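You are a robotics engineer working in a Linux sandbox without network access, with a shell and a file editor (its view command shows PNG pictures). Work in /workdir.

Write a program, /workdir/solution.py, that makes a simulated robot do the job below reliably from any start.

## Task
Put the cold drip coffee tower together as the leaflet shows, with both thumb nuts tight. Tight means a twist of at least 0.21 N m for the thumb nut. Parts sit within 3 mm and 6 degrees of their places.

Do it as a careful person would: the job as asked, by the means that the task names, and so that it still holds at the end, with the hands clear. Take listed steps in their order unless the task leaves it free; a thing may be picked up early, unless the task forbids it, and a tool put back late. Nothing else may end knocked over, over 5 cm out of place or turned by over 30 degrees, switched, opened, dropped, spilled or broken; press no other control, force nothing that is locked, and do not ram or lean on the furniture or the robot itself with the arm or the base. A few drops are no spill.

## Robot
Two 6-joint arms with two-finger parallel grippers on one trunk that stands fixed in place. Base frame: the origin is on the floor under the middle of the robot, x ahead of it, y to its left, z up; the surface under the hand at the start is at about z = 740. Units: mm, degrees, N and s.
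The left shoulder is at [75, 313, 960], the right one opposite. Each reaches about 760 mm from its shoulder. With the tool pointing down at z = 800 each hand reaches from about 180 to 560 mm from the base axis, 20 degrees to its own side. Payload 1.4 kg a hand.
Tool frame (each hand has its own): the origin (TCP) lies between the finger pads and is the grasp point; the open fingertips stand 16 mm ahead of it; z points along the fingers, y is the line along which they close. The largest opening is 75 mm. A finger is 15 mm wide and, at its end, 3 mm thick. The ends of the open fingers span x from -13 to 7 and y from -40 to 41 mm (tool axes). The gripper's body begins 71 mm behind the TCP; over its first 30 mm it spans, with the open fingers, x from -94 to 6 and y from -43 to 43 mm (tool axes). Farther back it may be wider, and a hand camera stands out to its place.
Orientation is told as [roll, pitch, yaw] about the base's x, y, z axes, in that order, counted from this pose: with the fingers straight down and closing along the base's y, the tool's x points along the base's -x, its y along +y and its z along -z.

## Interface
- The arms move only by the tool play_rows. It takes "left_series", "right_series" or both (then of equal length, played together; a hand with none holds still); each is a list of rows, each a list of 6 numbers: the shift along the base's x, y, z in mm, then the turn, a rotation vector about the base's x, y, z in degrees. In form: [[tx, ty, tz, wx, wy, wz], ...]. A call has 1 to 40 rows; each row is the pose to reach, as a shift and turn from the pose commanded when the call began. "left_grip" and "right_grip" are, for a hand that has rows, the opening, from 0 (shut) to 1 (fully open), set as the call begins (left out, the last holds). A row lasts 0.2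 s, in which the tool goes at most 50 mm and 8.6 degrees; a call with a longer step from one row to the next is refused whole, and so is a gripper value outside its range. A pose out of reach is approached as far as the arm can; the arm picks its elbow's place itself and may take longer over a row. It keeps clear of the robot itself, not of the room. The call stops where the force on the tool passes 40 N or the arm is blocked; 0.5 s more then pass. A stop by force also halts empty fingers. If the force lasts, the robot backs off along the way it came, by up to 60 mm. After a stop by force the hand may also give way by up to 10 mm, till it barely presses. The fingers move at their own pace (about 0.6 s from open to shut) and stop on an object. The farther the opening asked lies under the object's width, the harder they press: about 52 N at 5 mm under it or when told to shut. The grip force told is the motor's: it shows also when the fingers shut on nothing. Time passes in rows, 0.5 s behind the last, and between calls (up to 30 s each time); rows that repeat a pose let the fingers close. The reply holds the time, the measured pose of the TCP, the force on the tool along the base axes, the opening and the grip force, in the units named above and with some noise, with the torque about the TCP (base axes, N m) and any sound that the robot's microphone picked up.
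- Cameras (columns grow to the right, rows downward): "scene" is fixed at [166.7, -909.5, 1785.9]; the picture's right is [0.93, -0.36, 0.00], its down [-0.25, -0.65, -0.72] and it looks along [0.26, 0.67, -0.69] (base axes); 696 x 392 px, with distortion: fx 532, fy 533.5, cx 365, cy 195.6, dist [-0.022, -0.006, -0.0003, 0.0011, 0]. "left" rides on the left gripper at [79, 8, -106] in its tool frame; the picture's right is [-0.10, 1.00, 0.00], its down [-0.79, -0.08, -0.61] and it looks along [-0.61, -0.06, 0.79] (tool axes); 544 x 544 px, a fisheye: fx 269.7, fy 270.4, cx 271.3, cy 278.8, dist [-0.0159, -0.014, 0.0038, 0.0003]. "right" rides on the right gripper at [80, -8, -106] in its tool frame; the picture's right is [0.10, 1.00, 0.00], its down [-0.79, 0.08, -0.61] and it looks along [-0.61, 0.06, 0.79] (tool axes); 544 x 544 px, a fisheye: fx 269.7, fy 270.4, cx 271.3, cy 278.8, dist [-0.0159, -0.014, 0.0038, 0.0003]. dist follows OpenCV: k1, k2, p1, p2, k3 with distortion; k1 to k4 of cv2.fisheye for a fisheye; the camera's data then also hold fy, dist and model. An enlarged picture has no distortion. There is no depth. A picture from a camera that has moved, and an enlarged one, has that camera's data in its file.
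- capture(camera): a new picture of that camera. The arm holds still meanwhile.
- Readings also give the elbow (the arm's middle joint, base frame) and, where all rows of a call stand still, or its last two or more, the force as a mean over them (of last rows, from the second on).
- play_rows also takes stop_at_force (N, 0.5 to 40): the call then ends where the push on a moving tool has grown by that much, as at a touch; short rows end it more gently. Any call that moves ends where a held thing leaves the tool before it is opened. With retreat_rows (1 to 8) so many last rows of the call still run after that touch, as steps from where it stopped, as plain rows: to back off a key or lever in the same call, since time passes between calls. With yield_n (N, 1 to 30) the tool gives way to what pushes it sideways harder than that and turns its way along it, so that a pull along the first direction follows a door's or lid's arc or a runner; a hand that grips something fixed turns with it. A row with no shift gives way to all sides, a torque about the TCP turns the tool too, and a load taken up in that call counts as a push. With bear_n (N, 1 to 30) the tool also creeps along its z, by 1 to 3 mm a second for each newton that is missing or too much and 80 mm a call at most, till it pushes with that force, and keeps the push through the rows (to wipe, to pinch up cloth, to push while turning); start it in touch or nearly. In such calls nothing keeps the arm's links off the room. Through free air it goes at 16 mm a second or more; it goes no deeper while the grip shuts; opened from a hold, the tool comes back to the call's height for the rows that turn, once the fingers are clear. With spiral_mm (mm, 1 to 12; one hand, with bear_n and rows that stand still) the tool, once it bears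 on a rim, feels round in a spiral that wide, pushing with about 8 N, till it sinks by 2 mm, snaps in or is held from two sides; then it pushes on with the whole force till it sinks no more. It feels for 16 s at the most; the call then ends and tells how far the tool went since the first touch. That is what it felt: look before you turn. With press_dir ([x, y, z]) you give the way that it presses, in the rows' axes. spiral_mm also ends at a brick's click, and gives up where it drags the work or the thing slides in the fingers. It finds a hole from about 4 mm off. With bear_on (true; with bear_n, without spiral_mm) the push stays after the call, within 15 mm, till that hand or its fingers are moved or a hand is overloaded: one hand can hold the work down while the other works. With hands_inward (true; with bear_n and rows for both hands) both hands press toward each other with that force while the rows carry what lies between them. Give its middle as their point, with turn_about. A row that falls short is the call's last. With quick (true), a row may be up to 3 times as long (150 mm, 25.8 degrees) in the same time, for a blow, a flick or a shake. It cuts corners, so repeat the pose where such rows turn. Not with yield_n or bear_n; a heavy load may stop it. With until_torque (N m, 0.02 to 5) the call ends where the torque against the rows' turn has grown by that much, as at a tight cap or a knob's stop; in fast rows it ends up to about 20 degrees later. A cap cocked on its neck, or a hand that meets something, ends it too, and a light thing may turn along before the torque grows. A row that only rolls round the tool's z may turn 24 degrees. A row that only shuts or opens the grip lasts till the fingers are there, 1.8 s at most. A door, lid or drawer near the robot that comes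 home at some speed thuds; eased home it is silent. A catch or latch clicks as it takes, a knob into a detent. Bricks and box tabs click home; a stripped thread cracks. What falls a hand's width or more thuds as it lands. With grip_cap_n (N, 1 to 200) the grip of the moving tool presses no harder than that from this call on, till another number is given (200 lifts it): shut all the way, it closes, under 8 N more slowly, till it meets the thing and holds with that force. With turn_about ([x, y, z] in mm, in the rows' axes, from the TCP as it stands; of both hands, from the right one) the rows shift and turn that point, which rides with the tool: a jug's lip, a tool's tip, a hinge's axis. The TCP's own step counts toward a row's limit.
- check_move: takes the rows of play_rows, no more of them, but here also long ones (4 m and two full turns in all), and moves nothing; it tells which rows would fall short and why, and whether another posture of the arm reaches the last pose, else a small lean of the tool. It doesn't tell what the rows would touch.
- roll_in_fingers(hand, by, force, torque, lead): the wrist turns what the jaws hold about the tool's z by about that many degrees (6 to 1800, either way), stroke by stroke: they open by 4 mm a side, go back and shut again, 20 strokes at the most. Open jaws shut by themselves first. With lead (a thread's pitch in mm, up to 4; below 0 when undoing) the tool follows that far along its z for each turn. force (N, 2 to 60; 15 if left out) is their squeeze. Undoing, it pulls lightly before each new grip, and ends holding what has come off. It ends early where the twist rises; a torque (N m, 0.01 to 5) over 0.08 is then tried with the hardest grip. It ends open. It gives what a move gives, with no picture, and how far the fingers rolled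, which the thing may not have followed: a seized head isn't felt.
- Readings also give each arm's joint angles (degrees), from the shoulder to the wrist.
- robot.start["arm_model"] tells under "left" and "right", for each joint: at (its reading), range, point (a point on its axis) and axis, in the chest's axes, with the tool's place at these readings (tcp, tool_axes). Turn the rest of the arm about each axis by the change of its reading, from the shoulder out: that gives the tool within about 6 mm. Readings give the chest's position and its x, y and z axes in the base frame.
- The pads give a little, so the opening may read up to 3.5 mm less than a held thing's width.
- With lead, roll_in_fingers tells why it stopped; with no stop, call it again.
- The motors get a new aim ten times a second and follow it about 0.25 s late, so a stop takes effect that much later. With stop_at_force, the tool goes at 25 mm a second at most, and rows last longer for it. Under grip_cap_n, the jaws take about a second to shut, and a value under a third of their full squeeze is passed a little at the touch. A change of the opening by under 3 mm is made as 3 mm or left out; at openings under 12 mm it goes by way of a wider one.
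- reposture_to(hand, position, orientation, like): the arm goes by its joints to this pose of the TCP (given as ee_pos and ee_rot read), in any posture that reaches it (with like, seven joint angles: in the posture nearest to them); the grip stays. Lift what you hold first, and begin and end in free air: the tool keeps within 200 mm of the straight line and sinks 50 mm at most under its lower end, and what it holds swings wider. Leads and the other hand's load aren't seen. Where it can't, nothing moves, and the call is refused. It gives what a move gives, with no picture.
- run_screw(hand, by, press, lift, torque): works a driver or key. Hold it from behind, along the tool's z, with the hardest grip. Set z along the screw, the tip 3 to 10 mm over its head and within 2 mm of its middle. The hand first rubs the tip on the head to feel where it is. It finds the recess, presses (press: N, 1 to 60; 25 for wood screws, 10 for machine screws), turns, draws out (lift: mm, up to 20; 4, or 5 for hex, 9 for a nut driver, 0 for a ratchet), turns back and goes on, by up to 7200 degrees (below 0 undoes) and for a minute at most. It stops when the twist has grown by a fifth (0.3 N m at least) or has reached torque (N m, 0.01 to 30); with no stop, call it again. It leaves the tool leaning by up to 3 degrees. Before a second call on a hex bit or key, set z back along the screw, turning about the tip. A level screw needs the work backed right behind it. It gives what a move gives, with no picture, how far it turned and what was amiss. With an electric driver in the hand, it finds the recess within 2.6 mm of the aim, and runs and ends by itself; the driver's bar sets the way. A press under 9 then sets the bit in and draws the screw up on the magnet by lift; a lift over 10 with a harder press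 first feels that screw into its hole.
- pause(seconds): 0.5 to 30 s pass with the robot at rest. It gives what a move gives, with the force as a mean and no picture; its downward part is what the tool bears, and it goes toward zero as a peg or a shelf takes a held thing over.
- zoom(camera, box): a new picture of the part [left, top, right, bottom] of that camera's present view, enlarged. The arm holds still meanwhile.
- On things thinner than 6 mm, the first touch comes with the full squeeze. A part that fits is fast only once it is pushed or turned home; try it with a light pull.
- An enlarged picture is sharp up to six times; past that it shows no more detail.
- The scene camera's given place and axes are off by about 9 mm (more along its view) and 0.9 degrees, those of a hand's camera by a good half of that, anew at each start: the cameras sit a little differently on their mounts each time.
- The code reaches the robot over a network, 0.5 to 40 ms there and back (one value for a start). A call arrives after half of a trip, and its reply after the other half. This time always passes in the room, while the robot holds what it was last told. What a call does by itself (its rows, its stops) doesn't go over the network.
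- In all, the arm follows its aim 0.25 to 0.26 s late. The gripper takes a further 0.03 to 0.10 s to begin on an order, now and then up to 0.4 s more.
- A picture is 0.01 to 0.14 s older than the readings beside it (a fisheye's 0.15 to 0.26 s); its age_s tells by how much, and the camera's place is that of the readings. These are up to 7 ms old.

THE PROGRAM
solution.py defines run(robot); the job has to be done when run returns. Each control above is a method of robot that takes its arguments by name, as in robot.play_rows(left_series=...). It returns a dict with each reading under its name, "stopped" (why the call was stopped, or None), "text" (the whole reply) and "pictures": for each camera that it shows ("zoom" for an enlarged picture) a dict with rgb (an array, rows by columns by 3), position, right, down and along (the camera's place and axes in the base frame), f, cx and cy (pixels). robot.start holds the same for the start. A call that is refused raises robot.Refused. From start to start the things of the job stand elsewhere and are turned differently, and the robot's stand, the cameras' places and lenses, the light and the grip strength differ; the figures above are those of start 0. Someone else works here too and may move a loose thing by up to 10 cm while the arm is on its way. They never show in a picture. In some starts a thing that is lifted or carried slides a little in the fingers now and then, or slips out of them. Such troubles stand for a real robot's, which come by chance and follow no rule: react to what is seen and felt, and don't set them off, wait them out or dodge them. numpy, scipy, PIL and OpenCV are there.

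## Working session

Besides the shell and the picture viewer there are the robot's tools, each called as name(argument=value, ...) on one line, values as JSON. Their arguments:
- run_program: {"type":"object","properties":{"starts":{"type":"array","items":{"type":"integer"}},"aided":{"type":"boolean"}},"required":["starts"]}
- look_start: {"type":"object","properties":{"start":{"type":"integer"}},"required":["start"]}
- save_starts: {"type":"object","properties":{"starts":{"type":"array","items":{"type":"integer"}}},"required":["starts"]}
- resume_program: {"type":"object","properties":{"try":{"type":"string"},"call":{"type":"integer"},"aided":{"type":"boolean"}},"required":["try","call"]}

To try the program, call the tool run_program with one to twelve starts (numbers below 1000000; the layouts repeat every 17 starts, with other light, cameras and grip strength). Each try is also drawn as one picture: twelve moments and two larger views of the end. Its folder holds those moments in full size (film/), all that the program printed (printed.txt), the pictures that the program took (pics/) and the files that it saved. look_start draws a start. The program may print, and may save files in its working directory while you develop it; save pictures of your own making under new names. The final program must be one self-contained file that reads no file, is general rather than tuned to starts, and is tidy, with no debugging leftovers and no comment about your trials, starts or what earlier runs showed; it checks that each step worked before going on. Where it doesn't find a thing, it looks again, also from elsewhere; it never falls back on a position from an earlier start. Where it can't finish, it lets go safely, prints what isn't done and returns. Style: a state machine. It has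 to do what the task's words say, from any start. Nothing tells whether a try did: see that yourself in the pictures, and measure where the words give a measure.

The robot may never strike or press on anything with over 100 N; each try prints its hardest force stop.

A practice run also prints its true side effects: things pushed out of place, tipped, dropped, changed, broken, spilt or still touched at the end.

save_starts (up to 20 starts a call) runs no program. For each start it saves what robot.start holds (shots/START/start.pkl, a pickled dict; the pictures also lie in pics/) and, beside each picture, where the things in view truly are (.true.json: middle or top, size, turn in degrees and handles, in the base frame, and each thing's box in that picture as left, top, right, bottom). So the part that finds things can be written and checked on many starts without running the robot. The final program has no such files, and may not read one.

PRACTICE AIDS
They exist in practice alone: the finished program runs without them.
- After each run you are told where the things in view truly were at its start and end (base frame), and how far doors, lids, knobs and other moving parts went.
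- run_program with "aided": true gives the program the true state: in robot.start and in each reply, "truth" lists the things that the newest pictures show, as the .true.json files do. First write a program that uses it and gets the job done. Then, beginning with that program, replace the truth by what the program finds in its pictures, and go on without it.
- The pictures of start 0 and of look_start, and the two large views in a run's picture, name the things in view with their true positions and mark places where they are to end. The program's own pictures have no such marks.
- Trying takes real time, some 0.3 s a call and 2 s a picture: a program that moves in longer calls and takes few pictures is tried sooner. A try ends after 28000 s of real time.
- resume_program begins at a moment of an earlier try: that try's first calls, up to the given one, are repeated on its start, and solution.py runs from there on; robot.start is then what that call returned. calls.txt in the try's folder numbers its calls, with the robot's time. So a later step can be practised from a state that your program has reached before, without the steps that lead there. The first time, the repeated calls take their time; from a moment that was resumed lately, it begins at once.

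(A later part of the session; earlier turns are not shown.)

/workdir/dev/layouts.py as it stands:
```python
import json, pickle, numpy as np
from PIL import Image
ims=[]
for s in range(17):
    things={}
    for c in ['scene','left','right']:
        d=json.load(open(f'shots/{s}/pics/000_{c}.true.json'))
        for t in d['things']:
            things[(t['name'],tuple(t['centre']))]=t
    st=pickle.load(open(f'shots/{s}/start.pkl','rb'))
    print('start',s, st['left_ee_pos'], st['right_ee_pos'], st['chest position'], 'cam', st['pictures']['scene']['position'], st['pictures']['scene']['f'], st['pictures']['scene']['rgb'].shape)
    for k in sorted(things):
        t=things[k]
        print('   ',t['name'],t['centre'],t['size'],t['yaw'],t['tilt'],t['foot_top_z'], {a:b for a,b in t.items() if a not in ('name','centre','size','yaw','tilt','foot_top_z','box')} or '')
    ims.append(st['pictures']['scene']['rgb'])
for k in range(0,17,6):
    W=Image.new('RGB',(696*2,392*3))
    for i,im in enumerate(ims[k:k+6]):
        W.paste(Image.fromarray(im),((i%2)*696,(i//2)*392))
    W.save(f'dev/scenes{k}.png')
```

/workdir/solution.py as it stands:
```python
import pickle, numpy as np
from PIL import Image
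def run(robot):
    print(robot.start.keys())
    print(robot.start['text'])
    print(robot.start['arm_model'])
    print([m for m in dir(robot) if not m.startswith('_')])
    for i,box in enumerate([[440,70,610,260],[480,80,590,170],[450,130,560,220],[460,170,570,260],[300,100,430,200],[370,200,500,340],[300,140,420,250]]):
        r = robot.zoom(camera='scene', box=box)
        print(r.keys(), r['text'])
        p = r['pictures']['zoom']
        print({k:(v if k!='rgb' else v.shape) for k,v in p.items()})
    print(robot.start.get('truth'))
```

```bash
cd /workdir && sed -i "s/t\['size'\],t\['yaw'\],t\['tilt'\],t\['foot_top_z'\]/t.get('yaw'),t.get('tilt'),t.get('foot_top_z')/" dev/layouts.py && python3 dev/layouts.py | sed 's/\.0//g'
```

```text
start 0 [236.2, 492.8, 967.6] [283.6, -433, 966.6] [-0, 0, 960.2] cam [ 166.7 -909.5 1785.9] 532 (392, 696, 3)
    coffee sieve [589, -251, 772] -88 0 [748, 796] 
    dripper base [457, -9, 853] 156 0 [740, 966] 
    dripper cup board [549, -253, 753] -88 0 [740, 766] 
    dripper shelf [569, 243, 754] -90 0 [748, 760] 
    dripper shelf [708, 332, 753] 107 8 [740, 766] 
    dripper tank [665, -161, 789] -121 0 [748, 830] 
    filter cup [541, -180, 776] -85 0 [748, 804] 
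    knobbed lid [506, -262, 763] 4 0 [748, 779] 
    pillar sleeve [449, -256, 791] -88 0 [748, 834] 
    pillar sleeve [451, -326, 791] -88 0 [748, 834] 
    pillar sleeve [468, 311, 791] -89 0 [748, 834] 
    pillar sleeve [469, 241, 791] -89 0 [748, 834] 
    small carafe [560, -350, 781] -39 0 [748, 814] 
    thumb nut [447, 177, 756] 152 0 [748, 764] 
    thumb nut [650, -234, 756] -11 0 [748, 764] 
start 1 [328.5, 219.1, 1004.9] [288.6, -420.4, 966.5] [-0.1, 0.2, 960] cam [ 368.  -634.  1573.4] 446.5 (392, 696, 3)
    coffee sieve [620, -321, 772] 103 0 [748, 796] 
    dripper base [477, 40, 853] -44 0 [740, 966] 
    dripper frame board [570, 280, 753] -90 0 [740, 766] 
    dripper shelf [574, 310, 754] -113 0 [748, 760] 
    dripper shelf [707, 300, 754] 84 12 [740, 767] 
    dripper tank [627, -136, 789] 4 0 [748, 830] 
    filter cup [667, -235, 776] 94 0 [748, 804] 
    knobbed lid [537, -309, 763] 101 0 [748, 779] 
    pillar sleeve [449, -272, 791] -94 0 [748, 834] 
    pillar sleeve [454, -202, 791] -94 0 [748, 834] 
    pillar sleeve [470, 280, 791] -90 0 [748, 834] 
    pillar sleeve [470, 350, 791] -90 0 [748, 834] 
    small carafe [518, -188, 781] -162 0 [748, 814] 
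    tea towel [152, -800, 880] None None None {'corners': [[357, -951, 880], [359, -651, 880], [-63, -642, 880], [-66, -942, 881]], 'top_z': 883, 'own_corners': [[-63, -642, 880], [-66, -942, 881], [357, -951, 880], [359, -651, 880]], 'lies_open': 1}
    thumb nut [425, 281, 750] -115 13 [738, 762] 
    thumb nut [432, -138, 756] -94 0 [748, 764] 
start 2 [330.9, 217.9, 968.4] [285.5, -425.4, 988.6] [-0.2, -0, 960] cam [-154.8  578.3 1844.7] 532 (392, 696, 3)
    coffee sieve [429, -327, 769] -176 15 [739, 798] 
    dripper base [476, -4, 853] 2 0 [740, 966] 
    dripper frame board [552, 267, 753] -86 0 [740, 766] 
    dripper shelf [537, 166, 754] 88 0 [748, 760] 
    dripper shelf [664, 305, 754] -66 0 [748, 760] 
    dripper tank [697, -131, 789] 62 0 [748, 830] 
    filter cup [746, -234, 766] -76 70 [723, 809] 
    knobbed lid [572, -225, 763] -99 0 [748, 779] 
    pillar sleeve [447, 330, 791] -86 0 [748, 834] 
    pillar sleeve [453, 260, 791] -86 0 [748, 834] 
    pillar sleeve [468, -272, 791] -91 0 [748, 834] 
    pillar sleeve [470, -202, 791] -91 0 [748, 834] 
    small carafe [531, -115, 781] -10 0 [748, 814] 
    tea towel [152, -800, 880] None None None {'corners': [[357, -951, 880], [360, -651, 880], [-63, -642, 880], [-66, -942, 881]], 'top_z': 883, 'own_corners': [[-63, -642, 880], [-66, -942, 881], [357, -951, 880], [360, -651, 880]], 'lies_open': 1}
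    thumb nut [445, -151, 756] 7 0 [748, 764] 
    thumb nut [516, 401, 748] 78 0 [740, 756] 
start 3 [298.2, 149.9, 967.7] [267.9, -457.7, 966.5] [0.1, 0.1, 959.8] cam [ 338.3  669.1 1460.4] 422.3 (392, 696, 3)
    coffee sieve [572, -318, 772] -92 0 [748, 796] 
    dripper base [489, -52, 853] -95 0 [740, 966] 
    dripper cup board [532, -317, 753] -92 0 [740, 766] 
    dripper frame board [488, 186, 753] -90 0 [740, 766] 
    dripper shelf [488, 186, 754] -91 0 [748, 760] 
    dripper shelf [609, 274, 754] 86 0 [748, 760] 
    dripper tank [656, -264, 789] 23 0 [748, 830] 
    filter cup [634, -409, 776] -48 0 [748, 804] 
    knobbed lid [527, -397, 763] -158 0 [748, 779] 
    pillar sleeve [388, 185, 791] -90 0 [748, 834] 
    pillar sleeve [388, 255, 791] -90 0 [748, 834] 
    pillar sleeve [430, -384, 791] -92 0 [748, 834] 
    pillar sleeve [432, -314, 791] -92 0 [748, 834] 
    small carafe [524, -252, 781] -92 0 [748, 814] 
    thumb nut [500, -316, 756] 23 0 [748, 764] 
    thumb nut [605, 63, 753] 4 90 [735, 771] 
start 4 [299.2, 312.6, 968.4] [301.9, -392.1, 997.4] [0.1, 0, 960] cam [ 122.7 -420.5 1614.7] 519.5 (392, 696, 3)
    coffee sieve [568, -173, 772] -90 0 [748, 796] 
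    dripper base [499, 115, 853] -15 0 [740, 966] 
    dripper cup board [528, -173, 753] -90 0 [740, 766] 
    dripper frame board [520, 343, 753] -79 0 [740, 766] 
    dripper shelf [520, 343, 754] -80 0 [748, 760] 
    dripper shelf [613, 362, 754] -77 0 [748, 760] 
    dripper tank [648, -97, 789] -31 0 [748, 830] 
    filter cup [649, -219, 776] -162 0 [748, 804] 
    knobbed lid [498, -274, 763] 75 0 [748, 779] 
    pillar sleeve [408, 393, 791] -79 0 [748, 834] 
    pillar sleeve [421, 324, 791] -79 0 [748, 834] 
    pillar sleeve [428, -243, 791] -90 0 [748, 834] 
    pillar sleeve [428, -173, 791] -90 0 [748, 834] 
    small carafe [508, -80, 781] -72 0 [748, 814] 
    thumb nut [372, -27, 748] -120 0 [740, 756] 
    thumb nut [388, 259, 751] 151 37 [734, 769] 
start 5 [289.1, 166.6, 1031] [268.8, -457.5, 1004.6] [0.1, 0, 960] cam [-157.1  675.5 2243.2] 532 (392, 696, 3)
    coffee sieve [560, -300, 772] -90 0 [748, 796] 
    dripper base [462, -70, 853] 98 0 [740, 966] 
    dripper cup board [520, -300, 753] -90 0 [740, 766] 
    dripper frame board [515, 173, 753] -92 0 [740, 766] 
    dripper shelf [515, 173, 754] -93 0 [748, 760] 
    dripper shelf [663, 245, 753] -27 4 [740, 766] 
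    dripper tank [692, -266, 781] 125 46 [724, 838] 
    filter cup [643, -453, 766] 18 70 [723, 809] 
    knobbed lid [523, -417, 762] -114 18 [735, 789] 
    pillar sleeve [415, 176, 791] -92 0 [748, 834] 
    pillar sleeve [418, 246, 791] -92 0 [748, 834] 
    pillar sleeve [420, -370, 791] -90 0 [748, 834] 
    pillar sleeve [420, -300, 791] -90 0 [748, 834] 
    small carafe [510, -235, 781] -90 0 [748, 814] 
    thumb nut [386, 136, 756] 24 0 [748, 764] 
    thumb nut [391, -421, 751] -13 30 [735, 767] 
start 6 [223, 499.8, 1020.4] [291.5, -417.9, 965.1] [-0.1, -0.1, 960.1] cam [  17.1 -366.7 1683.8] 523 (392, 696, 3)
    coffee sieve [559, -329, 769] -74 17 [738, 800] 
    dripper base [502, 39, 853] -77 0 [740, 966] 
    dripper cup board [570, -206, 753] -89 0 [740, 766] 
    dripper shelf [596, 343, 754] 77 0 [748, 760] 
    dripper shelf [695, 296, 754] -84 0 [748, 760] 
    dripper tank [701, -99, 789] 158 0 [748, 830] 
    filter cup [659, -233, 776] 145 0 [748, 804] 
    knobbed lid [535, -247, 763] 5 0 [748, 779] 
    pillar sleeve [470, -207, 791] -89 0 [748, 834] 
    pillar sleeve [471, -277, 791] -89 0 [748, 834] 
    pillar sleeve [496, 354, 791] -86 0 [748, 834] 
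    pillar sleeve [501, 284, 791] -86 0 [748, 834] 
    small carafe [526, -140, 781] -127 0 [748, 814] 
    tea towel [152, -800, 880] None None None {'corners': [[357, -951, 880], [359, -651, 880], [-63, -642, 880], [-66, -942, 881]], 'top_z': 883, 'own_corners': [[-63, -642, 880], [-66, -942, 881], [357, -951, 880], [359, -651, 880]], 'lies_open': 1}
    thumb nut [453, 316, 751] 33 45 [733, 770] 
    thumb nut [454, -166, 756] 100 0 [748, 764] 
start 7 [312.7, 241.2, 995.6] [296.7, -402, 966] [0, -0, 959.9] cam [ 129.2 -414.4 1644.6] 491.9 (392, 696, 3)
    coffee sieve [438, -145, 769] 80 17 [739, 799] 
    dripper base [486, 36, 853] 29 0 [740, 966] 
    dripper cup board [584, -220, 753] -92 0 [740, 766] 
    dripper frame board [568, 307, 753] -98 0 [740, 766] 
    dripper shelf [554, 388, 754] 74 0 [748, 760] 
    dripper shelf [710, 325, 754] -178 5 [740, 767] 
    dripper tank [676, -157, 789] -92 0 [748, 830] 
    filter cup [685, -253, 776] 150 0 [748, 804] 
    knobbed lid [555, -297, 763] -1 0 [748, 779] 
    pillar sleeve [469, 320, 791] -98 0 [748, 834] 
    pillar sleeve [478, 389, 791] -98 0 [748, 834] 
    pillar sleeve [482, -287, 791] -92 0 [748, 834] 
    pillar sleeve [484, -217, 791] -92 0 [748, 834] 
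    small carafe [576, -154, 781] -92 0 [748, 814] 
    thumb nut [437, -298, 751] 104 38 [734, 769] 
    thumb nut [487, 251, 756] 87 0 [748, 764] 
start 8 [287.2, 425, 965.7] [230.9, -499.9, 968.5] [-0.1, -0.1, 959.9] cam [ 229.5  572.2 1619.3] 532 (392, 696, 3)
    coffee sieve [504, -436, 772] 23 0 [748, 796] 
    dripper base [486, -161, 853] -89 0 [740, 966] 
    dripper cup board [520, -407, 753] -87 0 [740, 766] 
    dripper frame board [498, 101, 753] -94 0 [740, 766] 
    dripper shelf [521, 149, 754] 82 0 [748, 760] 
    dripper shelf [623, 57, 754] -101 0 [748, 760] 
    dripper tank [695, -363, 773] 102 65 [720, 827] 
    filter cup [341, -326, 766] -151 70 [728, 804] 
    knobbed lid [516, -525, 762] 39 18 [734, 789] 
    pillar sleeve [399, 108, 791] -94 0 [748, 834] 
    pillar sleeve [403, 178, 791] -94 0 [748, 834] 
    pillar sleeve [420, -412, 791] -87 0 [748, 834] 
    pillar sleeve [424, -481, 791] -87 0 [748, 834] 
    small carafe [507, -342, 781] -87 0 [748, 814] 
    thumb nut [422, 8, 756] -87 0 [748, 764] 
    thumb nut [576, -325, 756] 86 0 [748, 764] 
start 9 [299.6, 148, 969.3] [278.4, -444.1, 991.6] [-0.1, -0.1, 959.9] cam [ 409.6  606.1 1470.5] 451.4 (392, 696, 3)
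    coffee sieve [568, -259, 772] 10 0 [748, 796] 
    dripper base [488, -11, 853] -165 0 [740, 966] 
    dripper cup board [575, -259, 753] -87 0 [740, 766] 
    dripper frame board [580, 200, 753] -87 0 [740, 766] 
    dripper shelf [580, 200, 754] -88 0 [748, 760] 
    dripper shelf [685, 176, 754] 73 0 [748, 760] 
    dripper tank [689, -227, 789] 44 0 [748, 830] 
    filter cup [682, -327, 776] 15 0 [748, 804] 
    knobbed lid [560, -347, 763] -77 0 [748, 779] 
    pillar sleeve [475, -263, 791] -87 0 [748, 834] 
    pillar sleeve [477, 265, 791] -87 0 [748, 834] 
    pillar sleeve [478, -333, 791] -87 0 [748, 834] 
    pillar sleeve [480, 195, 791] -87 0 [748, 834] 
    small carafe [521, -178, 781] 77 0 [748, 814] 
    thumb nut [433, 223, 751] -75 45 [733, 770] 
    thumb nut [448, -144, 750] 85 13 [738, 761] 
start 10 [298.8, 399, 990.9] [207.9, -520, 968.5] [0, -0.2, 960.1] cam [ -64.8  355.6 1628.6] 532 (392, 696, 3)
    coffee sieve [398, -391, 768] 65 14 [738, 799] 
    dripper base [471, -251, 853] 12 0 [740, 966] 
    dripper cup board [514, -497, 753] -78 0 [740, 766] 
    dripper shelf [530, -2, 754] -92 0 [748, 760] 
    dripper shelf [657, 90, 754] -132 5 [740, 768] 
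    dripper tank [626, -456, 789] -121 0 [748, 830] 
    filter cup [624, -579, 776] 119 0 [748, 804] 
    knobbed lid [529, -611, 763] -7 21 [735, 791] 
    pillar sleeve [416, -517, 791] -78 0 [748, 834] 
    pillar sleeve [430, -585, 791] -78 0 [748, 834] 
    pillar sleeve [430, 0, 791] -91 0 [748, 834] 
    pillar sleeve [431, 70, 791] -91 0 [748, 834] 
    small carafe [497, -372, 778] -154 14 [738, 818] 
    thumb nut [372, -50, 748] 52 0 [740, 756] 
    thumb nut [477, -495, 756] -25 0 [748, 764] 
start 11 [253.6, 473.6, 967.8] [271.1, -454.4, 966] [-0, 0.1, 960.1] cam [ 234.3  564.5 1670.3] 388.6 (392, 696, 3)
    coffee sieve [663, -417, 764] 175 0 [740, 788] 
    dripper base [479, -55, 853] -94 0 [740, 966] 
    dripper cup board [503, -303, 753] -89 0 [740, 766] 
    dripper frame board [500, 210, 753] -98 0 [740, 766] 
    dripper shelf [474, 299, 754] -92 0 [748, 760] 
    dripper shelf [634, 246, 754] -176 0 [748, 760] 
    dripper tank [606, -217, 789] -167 0 [748, 830] 
    filter cup [632, -332, 776] 120 0 [748, 804] 
    knobbed lid [494, -369, 763] -89 0 [748, 779] 
    pillar sleeve [401, 224, 791] -98 0 [748, 834] 
    pillar sleeve [403, -305, 791] -89 0 [748, 834] 
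    pillar sleeve [404, -375, 791] -89 0 [748, 834] 
    pillar sleeve [410, 293, 791] -98 0 [748, 834] 
    small carafe [491, -239, 781] -89 0 [748, 814] 
    thumb nut [428, -253, 756] 139 0 [748, 764] 
    thumb nut [537, 149, 756] -78 0 [748, 764] 
start 12 [300.5, 256.5, 968.6] [296.7, -404.3, 966.8] [-0.1, 0.1, 959.8] cam [ 278.  -508.7 1654.1] 468.7 (392, 696, 3)
    coffee sieve [673, -72, 772] 170 0 [748, 796] 
    dripper base [480, 85, 853] -14 0 [740, 966] 
    dripper frame board [570, 302, 753] -91 0 [740, 766] 
    dripper shelf [570, 302, 754] -92 0 [748, 760] 
    dripper shelf [655, 238, 754] 94 0 [748, 760] 
    dripper tank [606, -247, 789] -11 0 [748, 830] 
    filter cup [645, -174, 776] 170 0 [748, 804] 
    knobbed lid [486, -271, 761] -95 16 [738, 784] 
    pillar sleeve [437, -216, 791] -96 0 [748, 834] 
    pillar sleeve [444, -146, 791] -96 0 [748, 834] 
    pillar sleeve [470, 304, 791] -91 0 [748, 834] 
    pillar sleeve [471, 374, 791] -91 0 [748, 834] 
    small carafe [553, -85, 781] 112 0 [748, 814] 
    tea towel [152, -750, 880] None None None {'corners': [[357, -901, 880], [359, -601, 880], [-63, -592, 880], [-66, -892, 881]], 'top_z': 883, 'own_corners': [[-63, -592, 880], [-66, -892, 881], [357, -901, 880], [359, -601, 880]], 'lies_open': 1}
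    thumb nut [420, 256, 753] 85 90 [735, 771] 
    thumb nut [489, -33, 752] -127 52 [733, 771] 
start 13 [252.4, 469.6, 1018.6] [308.3, -125.2, 1003.9] [-0.1, 0.1, 960] cam [ 353.6 -753.5 1472.8] 436.8 (392, 696, 3)
    coffee sieve [560, -300, 772] -90 0 [748, 796] 
    dripper base [470, -62, 853] 83 0 [740, 966] 
    dripper cup board [520, -300, 753] -90 0 [740, 766] 
    dripper frame board [507, 211, 753] -81 0 [740, 766] 
    dripper shelf [507, 211, 754] -82 0 [748, 760] 
    dripper shelf [601, 226, 754] -79 0 [748, 760] 
    dripper tank [620, -88, 768] 152 90 [737, 799] 
    filter cup [601, -392, 776] 25 0 [748, 804] 
    knobbed lid [518, -402, 763] 101 0 [748, 779] 
    pillar sleeve [397, 264, 791] -81 0 [748, 834] 
    pillar sleeve [408, 195, 791] -81 0 [748, 834] 
    pillar sleeve [420, -370, 791] -90 0 [748, 834] 
    pillar sleeve [420, -300, 791] -90 0 [748, 834] 
    small carafe [510, -235, 781] -90 0 [748, 814] 
    thumb nut [453, 126, 756] 144 0 [748, 764] 
    thumb nut [493, -295, 756] -34 0 [748, 764] 
start 14 [294.4, 413, 967.3] [219.3, -505.7, 968.4] [0.1, 0, 960] cam [  131.2 -1111.5  1742.1] 532 (392, 696, 3)
    coffee sieve [466, -351, 772] -109 0 [748, 796] 
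    dripper base [478, -218, 853] -178 0 [740, 966] 
    dripper cup board [570, -450, 753] -90 0 [740, 766] 
    dripper shelf [539, 94, 754] 87 0 [748, 760] 
    dripper shelf [669, -33, 754] -88 0 [748, 760] 
    dripper tank [686, -263, 768] -5 90 [735, 801] 
    filter cup [684, -519, 776] 67 0 [748, 804] 
    knobbed lid [560, -576, 760] 140 13 [736, 784] 
    pillar sleeve [462, 55, 791] -103 0 [748, 834] 
    pillar sleeve [470, -520, 791] -90 0 [748, 834] 
    pillar sleeve [470, -450, 791] -90 0 [748, 834] 
    pillar sleeve [477, 123, 791] -103 0 [748, 834] 
    small carafe [560, -385, 781] -90 0 [748, 814] 
    thumb nut [421, 16, 756] -165 0 [748, 764] 
    thumb nut [525, -451, 756] -14 0 [748, 764] 
start 15 [310.2, 243, 1017.5] [295.2, -411, 992.8] [-0.2, 0, 960] cam [ 115.5  780.2 1062.4] 532 (392, 696, 3)
    coffee sieve [569, -206, 772] -93 0 [748, 796] 
    dripper base [411, 41, 853] 10 0 [740, 966] 
    dripper cup board [530, -203, 753] -93 0 [740, 766] 
    dripper frame board [532, 276, 753] -88 0 [740, 766] 
    dripper shelf [532, 276, 754] -89 0 [748, 760] 
    dripper shelf [647, 259, 754] 79 0 [748, 760] 
    dripper tank [658, -120, 789] -119 0 [748, 830] 
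    filter cup [657, -254, 776] 133 0 [748, 804] 
    knobbed lid [531, -289, 763] 50 0 [748, 779] 
    pillar sleeve [426, -267, 791] -93 0 [748, 834] 
    pillar sleeve [430, -198, 791] -93 0 [748, 834] 
    pillar sleeve [430, 343, 791] -88 0 [748, 834] 
    pillar sleeve [433, 273, 791] -88 0 [748, 834] 
    small carafe [502, -119, 781] -43 0 [748, 814] 
    thumb nut [376, 312, 748] 63 0 [740, 756] 
    thumb nut [389, -105, 751] 107 28 [735, 766] 
start 16 [279.4, 182.3, 1016.7] [288.9, -419.2, 967.5] [-0, 0.1, 960] cam [ -55.7 1262.5 1949.7] 532 (392, 696, 3)
    coffee sieve [440, -324, 769] 86 17 [739, 799] 
    dripper base [430, 44, 853] -83 0 [740, 966] 
    dripper cup board [520, -200, 753] -90 0 [740, 766] 
    dripper frame board [520, 280, 753] -90 0 [740, 766] 
    dripper shelf [496, 402, 753] -89 4 [740, 766] 
    dripper shelf [626, 173, 754] -84 0 [748, 760] 
    dripper tank [599, -165, 789] 21 0 [748, 830] 
    filter cup [696, -263, 767] -97 70 [722, 811] 
    knobbed lid [552, -265, 763] 4 0 [748, 779] 
    pillar sleeve [420, -270, 791] -90 0 [748, 834] 
    pillar sleeve [420, -200, 791] -90 0 [748, 834] 
    pillar sleeve [420, 280, 791] -90 0 [748, 834] 
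    pillar sleeve [420, 350, 791] -90 0 [748, 834] 
    small carafe [490, -122, 781] 144 0 [748, 814] 
    thumb nut [449, 237, 756] -53 0 [748, 764] 
    thumb nut [484, -196, 756] -105 0 [748, 764] 
```

View /workdir/dev/scenes0.png

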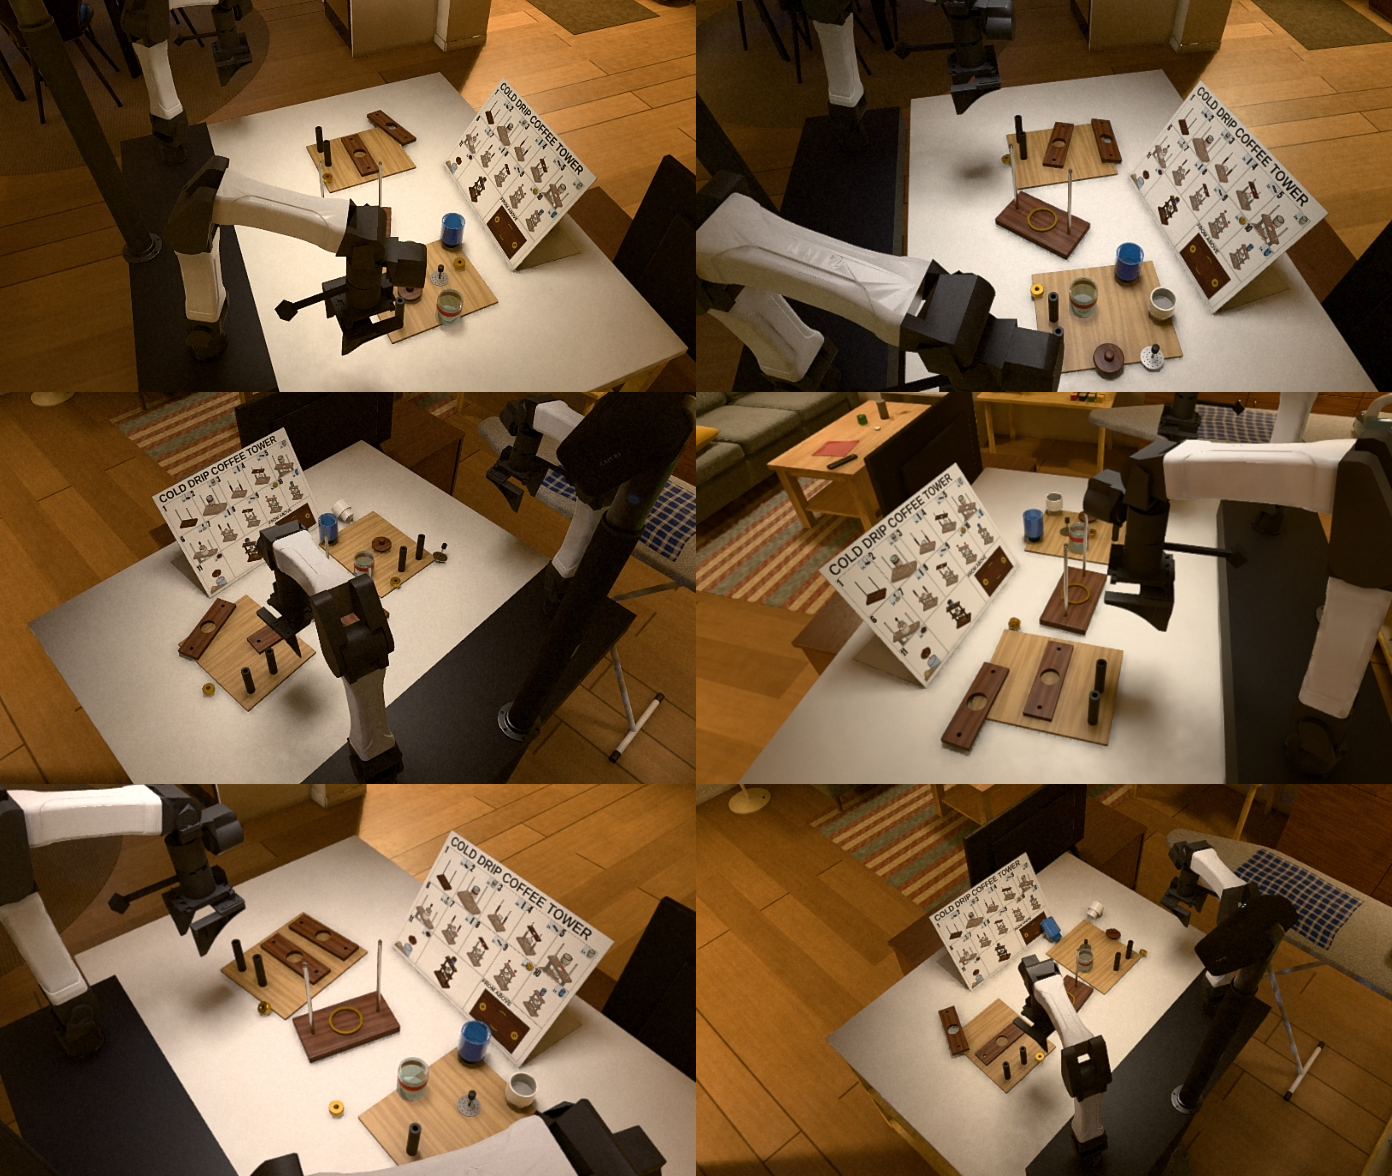

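View /workdir/dev/scenes6.png

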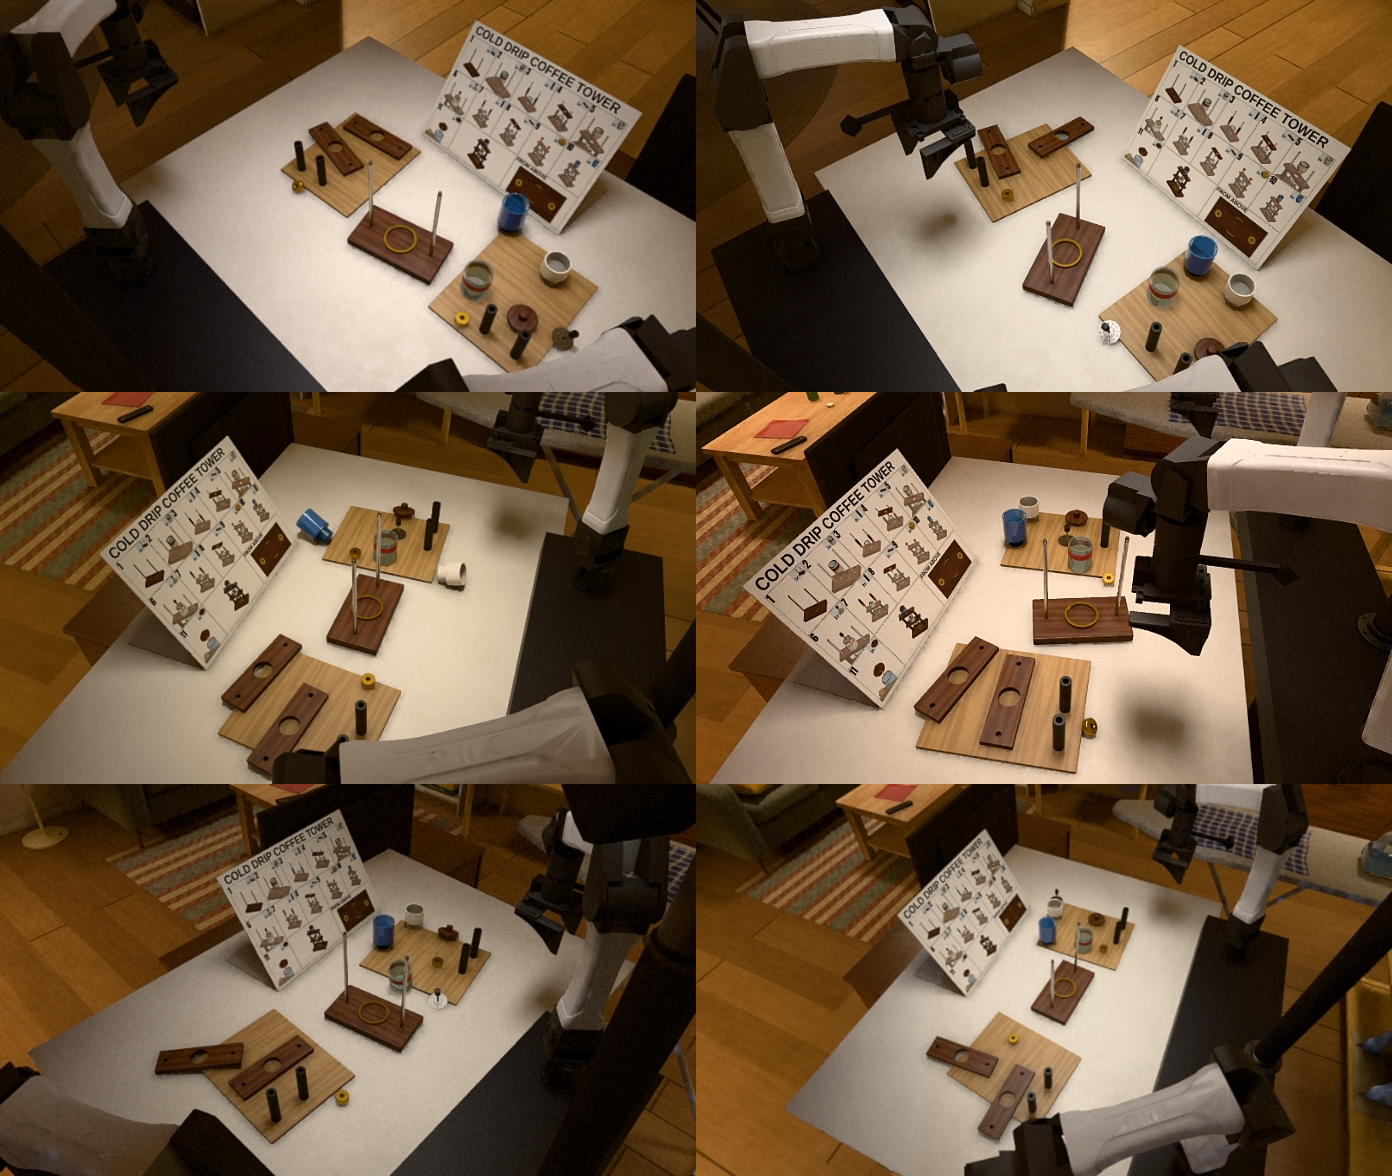

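View /workdir/dev/scenes12.png

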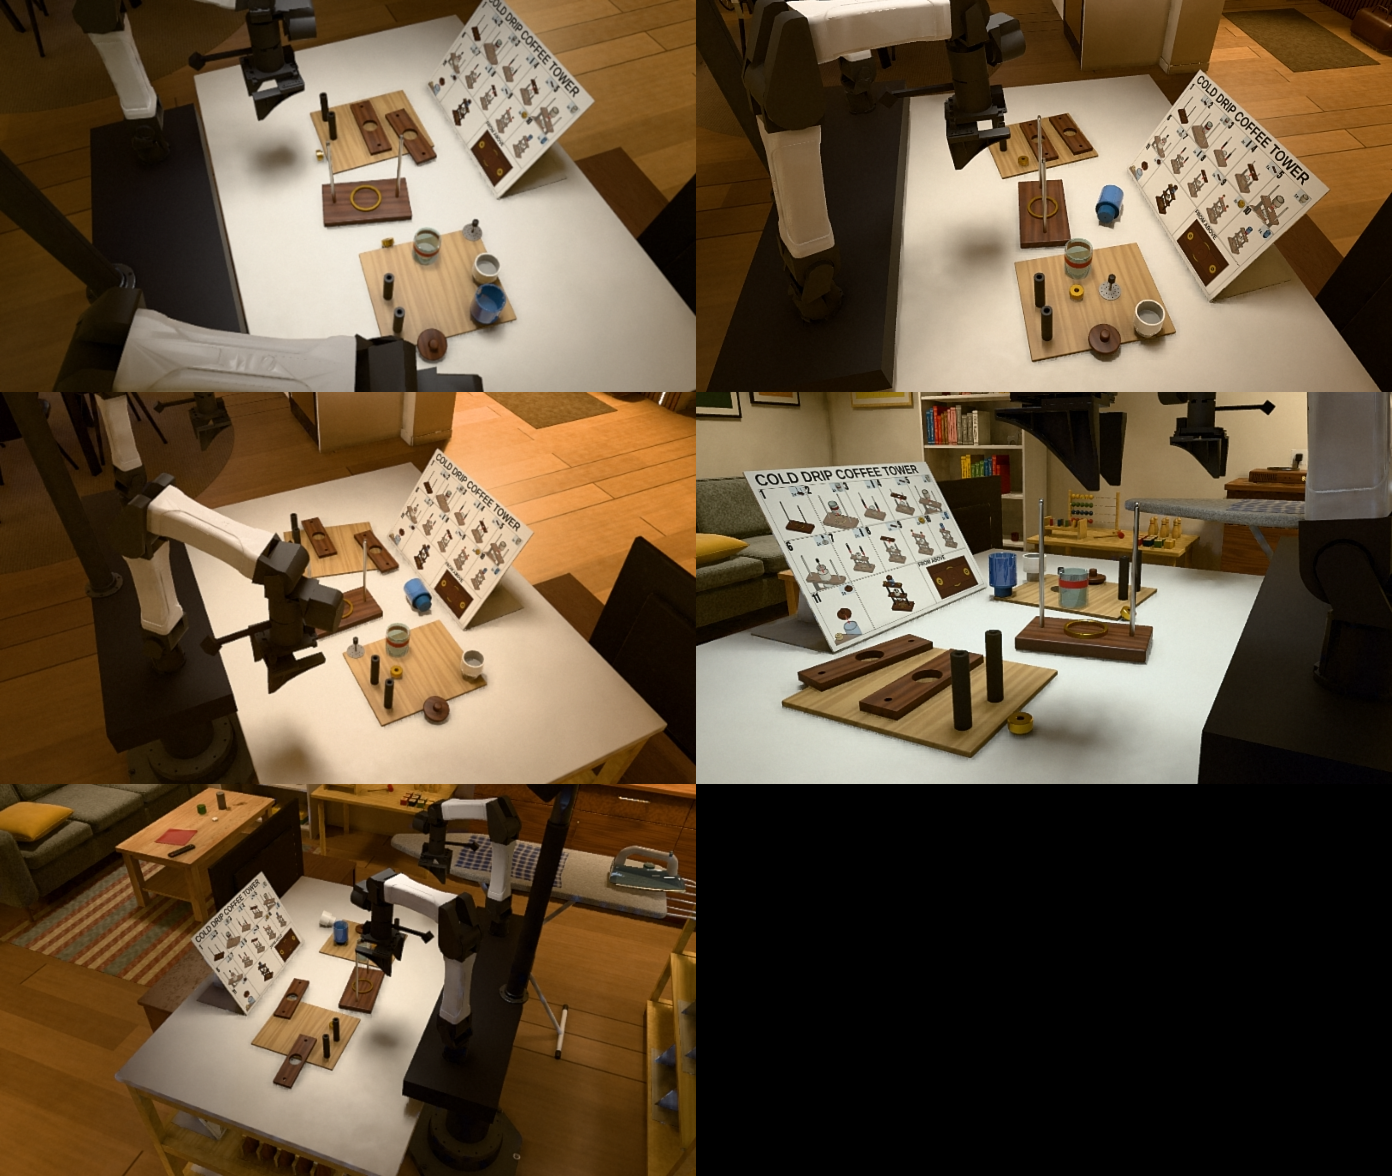

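```bash
cd /workdir && python3 -V; pip list 2>/dev/null | head -60; which gcc g++ cc; cat > dev/am.py <<'EOF'
import pickle, numpy as np
np.set_printoptions(precision=2,suppress=True,linewidth=200)
for s in [0,1,5,10,13]:
    st=pickle.load(open(f'shots/{s}/start.pkl','rb'))
    for h in ['left','right']:
        m=st['arm_model'][h]; P=np.array(m['point']); A=np.array(m['axis']); q=np.array(m['at'])
        e=np.cross(A[1],[0,0,1.])
        L1=np.linalg.norm(P[3]-P[1]); L2=np.linalg.norm(P[4]-P[3])
        d=P[4]-P[3]; ang=np.degrees(np.arctan2(d@e,d[2]))
        T=np.array(m['tool_axes']); tcp=np.array(m['tcp'])
        th=np.radians(q[1]+q[3]+q[4]); dd=e*np.sin(th)+np.array([0,0,np.cos(th)])
        L3=(P[5]-P[4])@dd
        W=P[4]+L3*dd
        print(s,h,P[0],round((P[1]-P[0])@e,2),round(L1,2),round(L2,2),round(ang-q[1]-q[3],2),round(L3,2),T@(tcp-W),T@(P[6]-W),(P[5]-W)@e, np.array(st[h+'_ee_pos'])-tcp-np.array(st['chest position']))
        p=st['pictures'][h]
        print('     cam',T@(p['position']-np.array(st[h+'_ee_pos'])),T@p['right'],T@p['along'],p['f'],p['cx'],p['cy'],p['dist'],p['rgb'].shape)
EOF
python3 dev/am.py
```

```text
Python 3.13.15
0 left [ 60.  300.  -40.9] 19.99 264.04 252.32 -13.74 74.0 [ 44.05   0.02 166.29] [ 0.01  0.   35.3 ] 39.46551765541001 [ 0.1 -0.2 -0.5]
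     cam [  78.21    6.42 -106.08] [-0.1  1.  -0. ] [-0.61 -0.06  0.79] 269.7 271.3 278.8 [-0.02 -0.01  0.    0.  ] (544, 544, 3)
0 right [  60.  -300.   -40.9] 20.04 264.05 252.26 -13.74 73.92 [ 44.     0.03 166.37] [ 0.04 -0.04 35.38] 39.4536778539053 [-0.2 -0.1 -0.2]
     cam [  78.71   -8.7  -106.31] [ 0.1  1.  -0. ] [-0.61  0.06  0.79] 269.7 271.3 278.8 [-0.02 -0.01  0.    0.  ] (544, 544, 3)
1 left [ 60.  300.  -40.9] 20.03 264.01 252.19 -13.75 73.94 [ 43.97   0.01 166.29] [-0.03  0.08 35.36] 39.540548327770686 [ 0.1 -0.5  0. ]
     cam [  78.17    6.58 -105.82] [-0.1  1.   0. ] [-0.61 -0.06  0.79] 269.7 271.3 278.8 [-0.02 -0.01  0.    0.  ] (544, 544, 3)
1 right [  60.  -300.   -40.9] 20.02 263.99 252.21 -13.75 73.92 [ 43.99   0.02 166.39] [ 0.08 -0.05 35.38] 39.490147266567675 [ 0.1 -0.2  0. ]
     cam [  78.87   -8.83 -106.1 ] [0.1 1.  0. ] [-0.61  0.06  0.79] 269.7 271.3 278.8 [-0.02 -0.01  0.    0.  ] (544, 544, 3)
5 left [ 60.  300.  -40.9] 19.99 263.98 252.21 -13.77 73.93 [ 43.92   0.06 166.32] [-0.04  0.06 35.37] 39.5762936463527 [ 0.  -0.2  0.1]
     cam [  78.45    5.97 -105.45] [-0.1  1.   0. ] [-0.61 -0.06  0.79] 269.7 271.3 278.8 [-0.02 -0.01  0.    0.  ] (544, 544, 3)
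5 right [  60.  -300.   -40.9] 20.01 264.04 252.31 -13.74 74.01 [ 44.08   0.06 166.28] [ 0.1  -0.02 35.3 ] 39.47891480202841 [ 0.  -0.3  0. ]
     cam [  79.12   -8.62 -105.94] [0.1 1.  0. ] [-0.61  0.06  0.79] 269.7 271.3 278.8 [-0.02 -0.01  0.    0.  ] (544, 544, 3)
10 left [ 60.  300.  -40.9] 19.99 263.96 252.22 -13.77 73.94 [ 43.99  -0.01 166.36] [-0.06 -0.04 35.36] 39.456540735893576 [0.2 0.3 0. ]
     cam [  78.44    6.01 -105.72] [-0.1  1.  -0. ] [-0.61 -0.06  0.79] 269.7 271.3 278.8 [-0.02 -0.01  0.    0.  ] (544, 544, 3)
10 right [  60.  -300.   -40.9] 20.05 263.95 252.23 -13.77 73.96 [ 43.99   0.02 166.29] [ 0.01 -0.02 35.34] 39.538142328832166 [-0.1  0.1  0. ]
     cam [  79.02   -8.74 -105.95] [ 0.1  1.  -0. ] [-0.61  0.06  0.79] 269.7 271.3 278.8 [-0.02 -0.01  0.    0.  ] (544, 544, 3)
13 left [ 60.  300.  -40.9] 19.95 263.99 252.26 -13.76 74.04 [ 44.12   0.01 166.32] [ 0.06 -0.02 35.26] 39.45883127565788 [0.1 0.2 0.1]
     cam [  78.28    5.83 -105.82] [-0.1  1.  -0. ] [-0.61 -0.06  0.79] 269.7 271.3 278.8 [-0.02 -0.01  0.    0.  ] (544, 544, 3)
13 right [  60.  -300.   -40.9] 20.05 263.99 252.25 -13.76 74.04 [ 44.    -0.03 166.31] [ 0.01 -0.04 35.26] 39.457108060789544 [ 0.2 -0.   0.1]
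     cam [  78.94   -9.07 -105.8 ] [ 0.1  1.  -0. ] [-0.61  0.06  0.79] 269.7 271.3 278.8 [-0.02 -0.01  0.    0.  ] (544, 544, 3)which: no gcc in (/usr/local/sbin:/usr/local/bin:/usr/sbin:/usr/bin:/sbin:/bin)
which: no g++ in (/usr/local/sbin:/usr/local/bin:/usr/sbin:/usr/bin:/sbin:/bin)
which: no cc in (/usr/local/sbin:/usr/local/bin:/usr/sbin:/usr/bin:/sbin:/bin)
```

```bash
cd /workdir && mkdir -p src && cat > dev/kin0.py <<'EOF'
import numpy as np, time, pickle
from scipy.spatial.transform import Rotation as Rot
R0=np.diag([-1.,1,-1])
Z=np.array([0,0,1.])
def rotv(v): return Rot.from_rotvec(np.radians(v)).as_matrix()
def logr(R): return np.degrees(Rot.from_matrix(R).as_rotvec())
def T(R,p):
    M=np.eye(4); M[:3,:3]=R; M[:3,3]=p; return M
def inv(M): return T(M[:3,:3].T,-M[:3,:3].T@M[:3,3])
def rpy(a): return Rot.from_euler('xyz',a,degrees=True).as_matrix()@R0
SH,L1,L2,OFF,L3,TX,TZ=20.,264.,252.25,13.755,74.,44.,166.33
LO=np.array([-148,-88,2,-88,2,-118.]); HI=np.array([173,118,175,88,178,118.])
class Kin:
    def __init__(s,hand):
        s.sg=1 if hand=='left' else -1
        s.m=np.array([60,300*s.sg,960.])
    def fk(s,q,links=False):
        q=np.radians(q); psi=-s.sg*q[0]
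        e=np.array([np.cos(psi),np.sin(psi),0]); n=np.array([-e[1],e[0],0])
        d=lambda a:e*np.sin(a)+Z*np.cos(a)
        S=s.m+SH*e; E=S+L1*d(q[1]); P=E+L2*d(q[1]+q[2]-np.radians(OFF))
        th=q[1]+q[2]+q[3]; W=P+L3*d(th)
        a=np.cross(d(th),n)  # = e when the tool is down
        R=np.stack([-a,n,d(th)],1)
        R=rotv(a*s.sg*np.degrees(q[4]-np.pi/2))@R
        R=rotv(-R[:,2]*s.sg*np.degrees(q[5]))@R
        M=T(R,W+TX*R[:,0]+TZ*R[:,2])
        return (M,[S,E,P,W]) if links else M
    def ik(s,M):
        R=M[:3,:3]; z=R[:,2]; W=M[:3,3]-TX*R[:,0]-TZ*z-s.m
        psi=np.arctan2(W[1],W[0]); e=np.array([np.cos(psi),np.sin(psi),0]); n=np.array([-e[1],e[0],0])
        th=np.arctan2(z@e,z[2])%(2*np.pi); d=e*np.sin(th)+Z*np.cos(th); a=np.cross(d,n)
        q5=np.arcsin(np.clip(z@n,-1,1))
        P=W-L3*d-SH*e; r=np.hypot(P@e,P[2])
        c=(r*r-L1*L1-L2*L2)/(2*L1*L2)
        if abs(c)>1: return None
        el=np.arccos(c); q2=np.arctan2(P@e,P[2])-np.arctan2(L2*np.sin(el),L1+L2*c)
        q3=el+np.radians(OFF); q4=th-q2-q3
        x0=-a; y0=np.cross(z,x0)
        roll=np.arctan2(R[:,0]@y0,R[:,0]@x0)
        q=np.degrees([-s.sg*psi,q2,q3,q4,np.pi/2+s.sg*q5,-s.sg*roll])
        if (q<LO).any() or (q>HI).any(): return None
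        return q
def orient(head,pitch,lean=0):
    return rotv([0,0,head])@rotv([0,-pitch,0])@rotv([lean,0,0])@R0
class Arm:
    def __init__(s,robot,hand):
        s.r=robot; s.h=hand; s.k=Kin(hand); s.read(robot.start); s.cmd=s.pose.copy()
    def read(s,r):
        s.last=r
        s.pose=T(rpy(r[s.h+'_ee_rot']),r[s.h+'_ee_pos']); s.q=np.delete(np.array(r[s.h+'_joint angles']),2)
        s.force=np.array(r[s.h+'_force']); s.open=r[s.h+'_opening']
    def play(s,poses,grip=None,**kw):
        for i in range(0,len(poses),40):
            ch=poses[i:i+40]
            rows=[[float(v) for v in np.r_[M[:3,3]-s.cmd[:3,3],logr(M[:3,:3]@s.cmd[:3,:3].T)]] for M in ch]
            a={s.h+'_series':rows}
            if grip is not None: a[s.h+'_grip']=grip
            t=time.time(); r=s.r.play_rows(**a,**kw); s.dt=time.time()-t
            s.cmd=ch[-1].copy(); s.read(r)
            if r['stopped']: print('STOP',r['text']); s.cmd=s.pose.copy(); break
        return r
    def goq(s,q,step=30,**kw):
        q0=s.k.ik(s.cmd)
        if q0 is None: q0=s.q
        n=max(2,int(np.abs(q-q0).max()/4)+1,int(np.linalg.norm(s.k.fk(q)[:3,3]-s.cmd[:3,3])/step)+1)
        n=int(n*1.3)
        return s.play([s.k.fk(q0+(q-q0)*(i+1)/n) for i in range(n)],**kw)
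    def go(s,M,**kw):
        q=s.k.ik(M); assert q is not None,('no ik',M)
        return s.goq(q,**kw)
    def line(s,M,step=20,hold=0,**kw):
        d=M[:3,3]-s.cmd[:3,3]; w=logr(M[:3,:3]@s.cmd[:3,:3].T)
        n=max(1,int(np.ceil(max(np.linalg.norm(d)/step,np.linalg.norm(w)/6))))
        return s.play([T(rotv(w*(i+1)/n)@s.cmd[:3,:3],s.cmd[:3,3]+d*(i+1)/n) for i in range(n)]+[M]*hold,**kw)
def project(p,X):
    X=np.atleast_2d(X)-p['position']; c=np.stack([X@p['right'],X@p['down'],X@p['along']],1)
    if p.get('model')=='fisheye':
        r=np.hypot(c[:,0],c[:,1]); th=np.arctan2(r,c[:,2]); k=p['dist']
        td=th*(1+k[0]*th**2+k[1]*th**4+k[2]*th**6+k[3]*th**8); u=c[:,:2]*(td/np.maximum(r,1e-9))[:,None]
    else:
        u=c[:,:2]/c[:,2:]
        if 'dist' in p:
            k=p['dist']; r2=(u**2).sum(1); x,y=u.T; g=1+k[0]*r2+k[1]*r2*r2+k[4]*r2**3
            u=np.stack([x*g+2*k[2]*x*y+k[3]*(r2+2*x*x),y*g+k[2]*(r2+2*y*y)+2*k[3]*x*y],1)
    return u*[p['f'],p.get('fy',p['f'])]+[p['cx'],p['cy']]
EOF
cat > dev/t.py <<'EOF'
import sys; sys.path.insert(0,'dev')
from kin0 import *
np.set_printoptions(precision=2,suppress=True,linewidth=200)
st=pickle.load(open('shots/0/start.pkl','rb'))
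rng=np.random.default_rng(0)
for h in ['left','right']:
    m=st['arm_model'][h]; k=Kin(h)
    for it in range(4):
        q=np.array([rng.uniform(-60,60),rng.uniform(0,60),rng.uniform(30,110),rng.uniform(-50,80),rng.uniform(30,150),rng.uniform(-110,110)])
        q7=np.insert(q,2,0); M=np.eye(4)
        for i in range(7):
            if i==2: continue
            R=rotv(np.array(m['axis'][i])*(q7[i]-m['at'][i])); p=np.array(m['point'][i]); M=M@T(R,p-R@p)
        M=M@T(np.array(m['tool_axes']).T,m['tcp']); M[2,3]+=960
        F=k.fk(q); print(h,F[:3,3]-M[:3,3],logr(F[:3,:3]@M[:3,:3].T),None if k.ik(F) is None else k.ik(F)-q)
EOF
python3 dev/t.py
```

```text
left [-0.09  0.12 -0.04] [-0.01 -0.01  0.  ] [-0. -0.  0. -0.  0.  0.]
left [-0.06  0.06 -0.  ] [ 0.01 -0.   -0.  ] [-0.  0. -0.  0.  0.  0.]
left [0.03 0.05 0.1 ] [-0.   -0.    0.01] [ 0. -0.  0. -0.  0. -0.]
left [-0.13 -0.    0.02] [-0.   -0.01  0.  ] [-0. -0.  0. -0.  0.  0.]
right [-0.1  -0.02  0.01] [-0.  0. -0.] [-0.  0.  0. -0. -0. -0.]
right [-0.02 -0.08  0.  ] [-0.  0. -0.] [-0.  0. -0.  0. -0. -0.]
right [-0.01 -0.06 -0.  ] [-0.  0. -0.] [ 0.  0. -0.  0.  0. -0.]
right [-0.08 -0.05 -0.09] [-0.  0. -0.] [ 0.  0. -0.  0.  0.  0.]
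```

```bash
cd /workdir && cp dev/kin0.py solution.py && cat >> solution.py <<'EOF'
np.set_printoptions(precision=2,suppress=True,linewidth=200)
LOG=[]
def zoom_at(robot,cam,p,X,half,tag):
    u=project(p,X)[0]; d=np.linalg.norm(np.array(X)-p['position']); h=max(half/d*p['f'],30)
    H,W=p['rgb'].shape[:2]
    box=[int(np.clip(u[0]-h,0,W)),int(np.clip(u[1]-h,0,H)),int(np.clip(u[0]+h,0,W)),int(np.clip(u[1]+h,0,H))]
    t=time.time()
    try: r=robot.zoom(camera=cam,box=box)
    except robot.Refused as e: print('refused',e); return
    z=r['pictures']['zoom']; LOG.append((tag,z))
    print(tag,box,round(time.time()-t,2),{k:(v if k!='rgb' else v.shape) for k,v in z.items()})
def run(robot):
    L=Arm(robot,'left'); R=Arm(robot,'right')
    tr={}
    for t in robot.start['truth']: tr.setdefault(t['name'],[]).append(t['centre'])
    r=R.go(T(orient(0,35),[450,-320,960])); print(R.dt,r.keys(),r['text'],r['pictures'].keys())
    t=time.time(); c=robot.capture(camera='right'); print(time.time()-t,c.keys(),c['text']); p=c['pictures']['right']; LOG.append(('r0',p))
    for n in ['filter cup','knobbed lid','coffee sieve','small carafe']:
        zoom_at(robot,'right',p,tr[n][0],65,n)
    zoom_at(robot,'right',p,[493,-295,756],40,'nut')
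    r=L.go(T(orient(-25,75),[590,90,1060])); print(L.dt,r['text'])
    c=robot.capture(camera='left'); p=c['pictures']['left']; LOG.append(('l0',p))
    zoom_at(robot,'left',p,[790,-40,880],260,'leaflet')
    for y in [80,-40,-160]:
        for z in [930,830]:
            zoom_at(robot,'left',p,[750+(z-740)*0.5,y,z],100,'leaflet')
    zoom_at(robot,'left',p,[620,-88,768],80,'tank')
    r=L.go(T(orient(-50,50),[400,130,1040])); print(L.dt,r['text'])
    c=robot.capture(camera='left'); p=c['pictures']['left']; LOG.append(('l1',p))
    zoom_at(robot,'left',p,[470,-62,853],190,'base')
    zoom_at(robot,'left',p,[478,7,955],45,'rodtip')
    zoom_at(robot,'left',p,[470,-62,760],70,'ring')
    pickle.dump(LOG,open('log.pkl','wb'))
EOF
```

```text
(no output)
```

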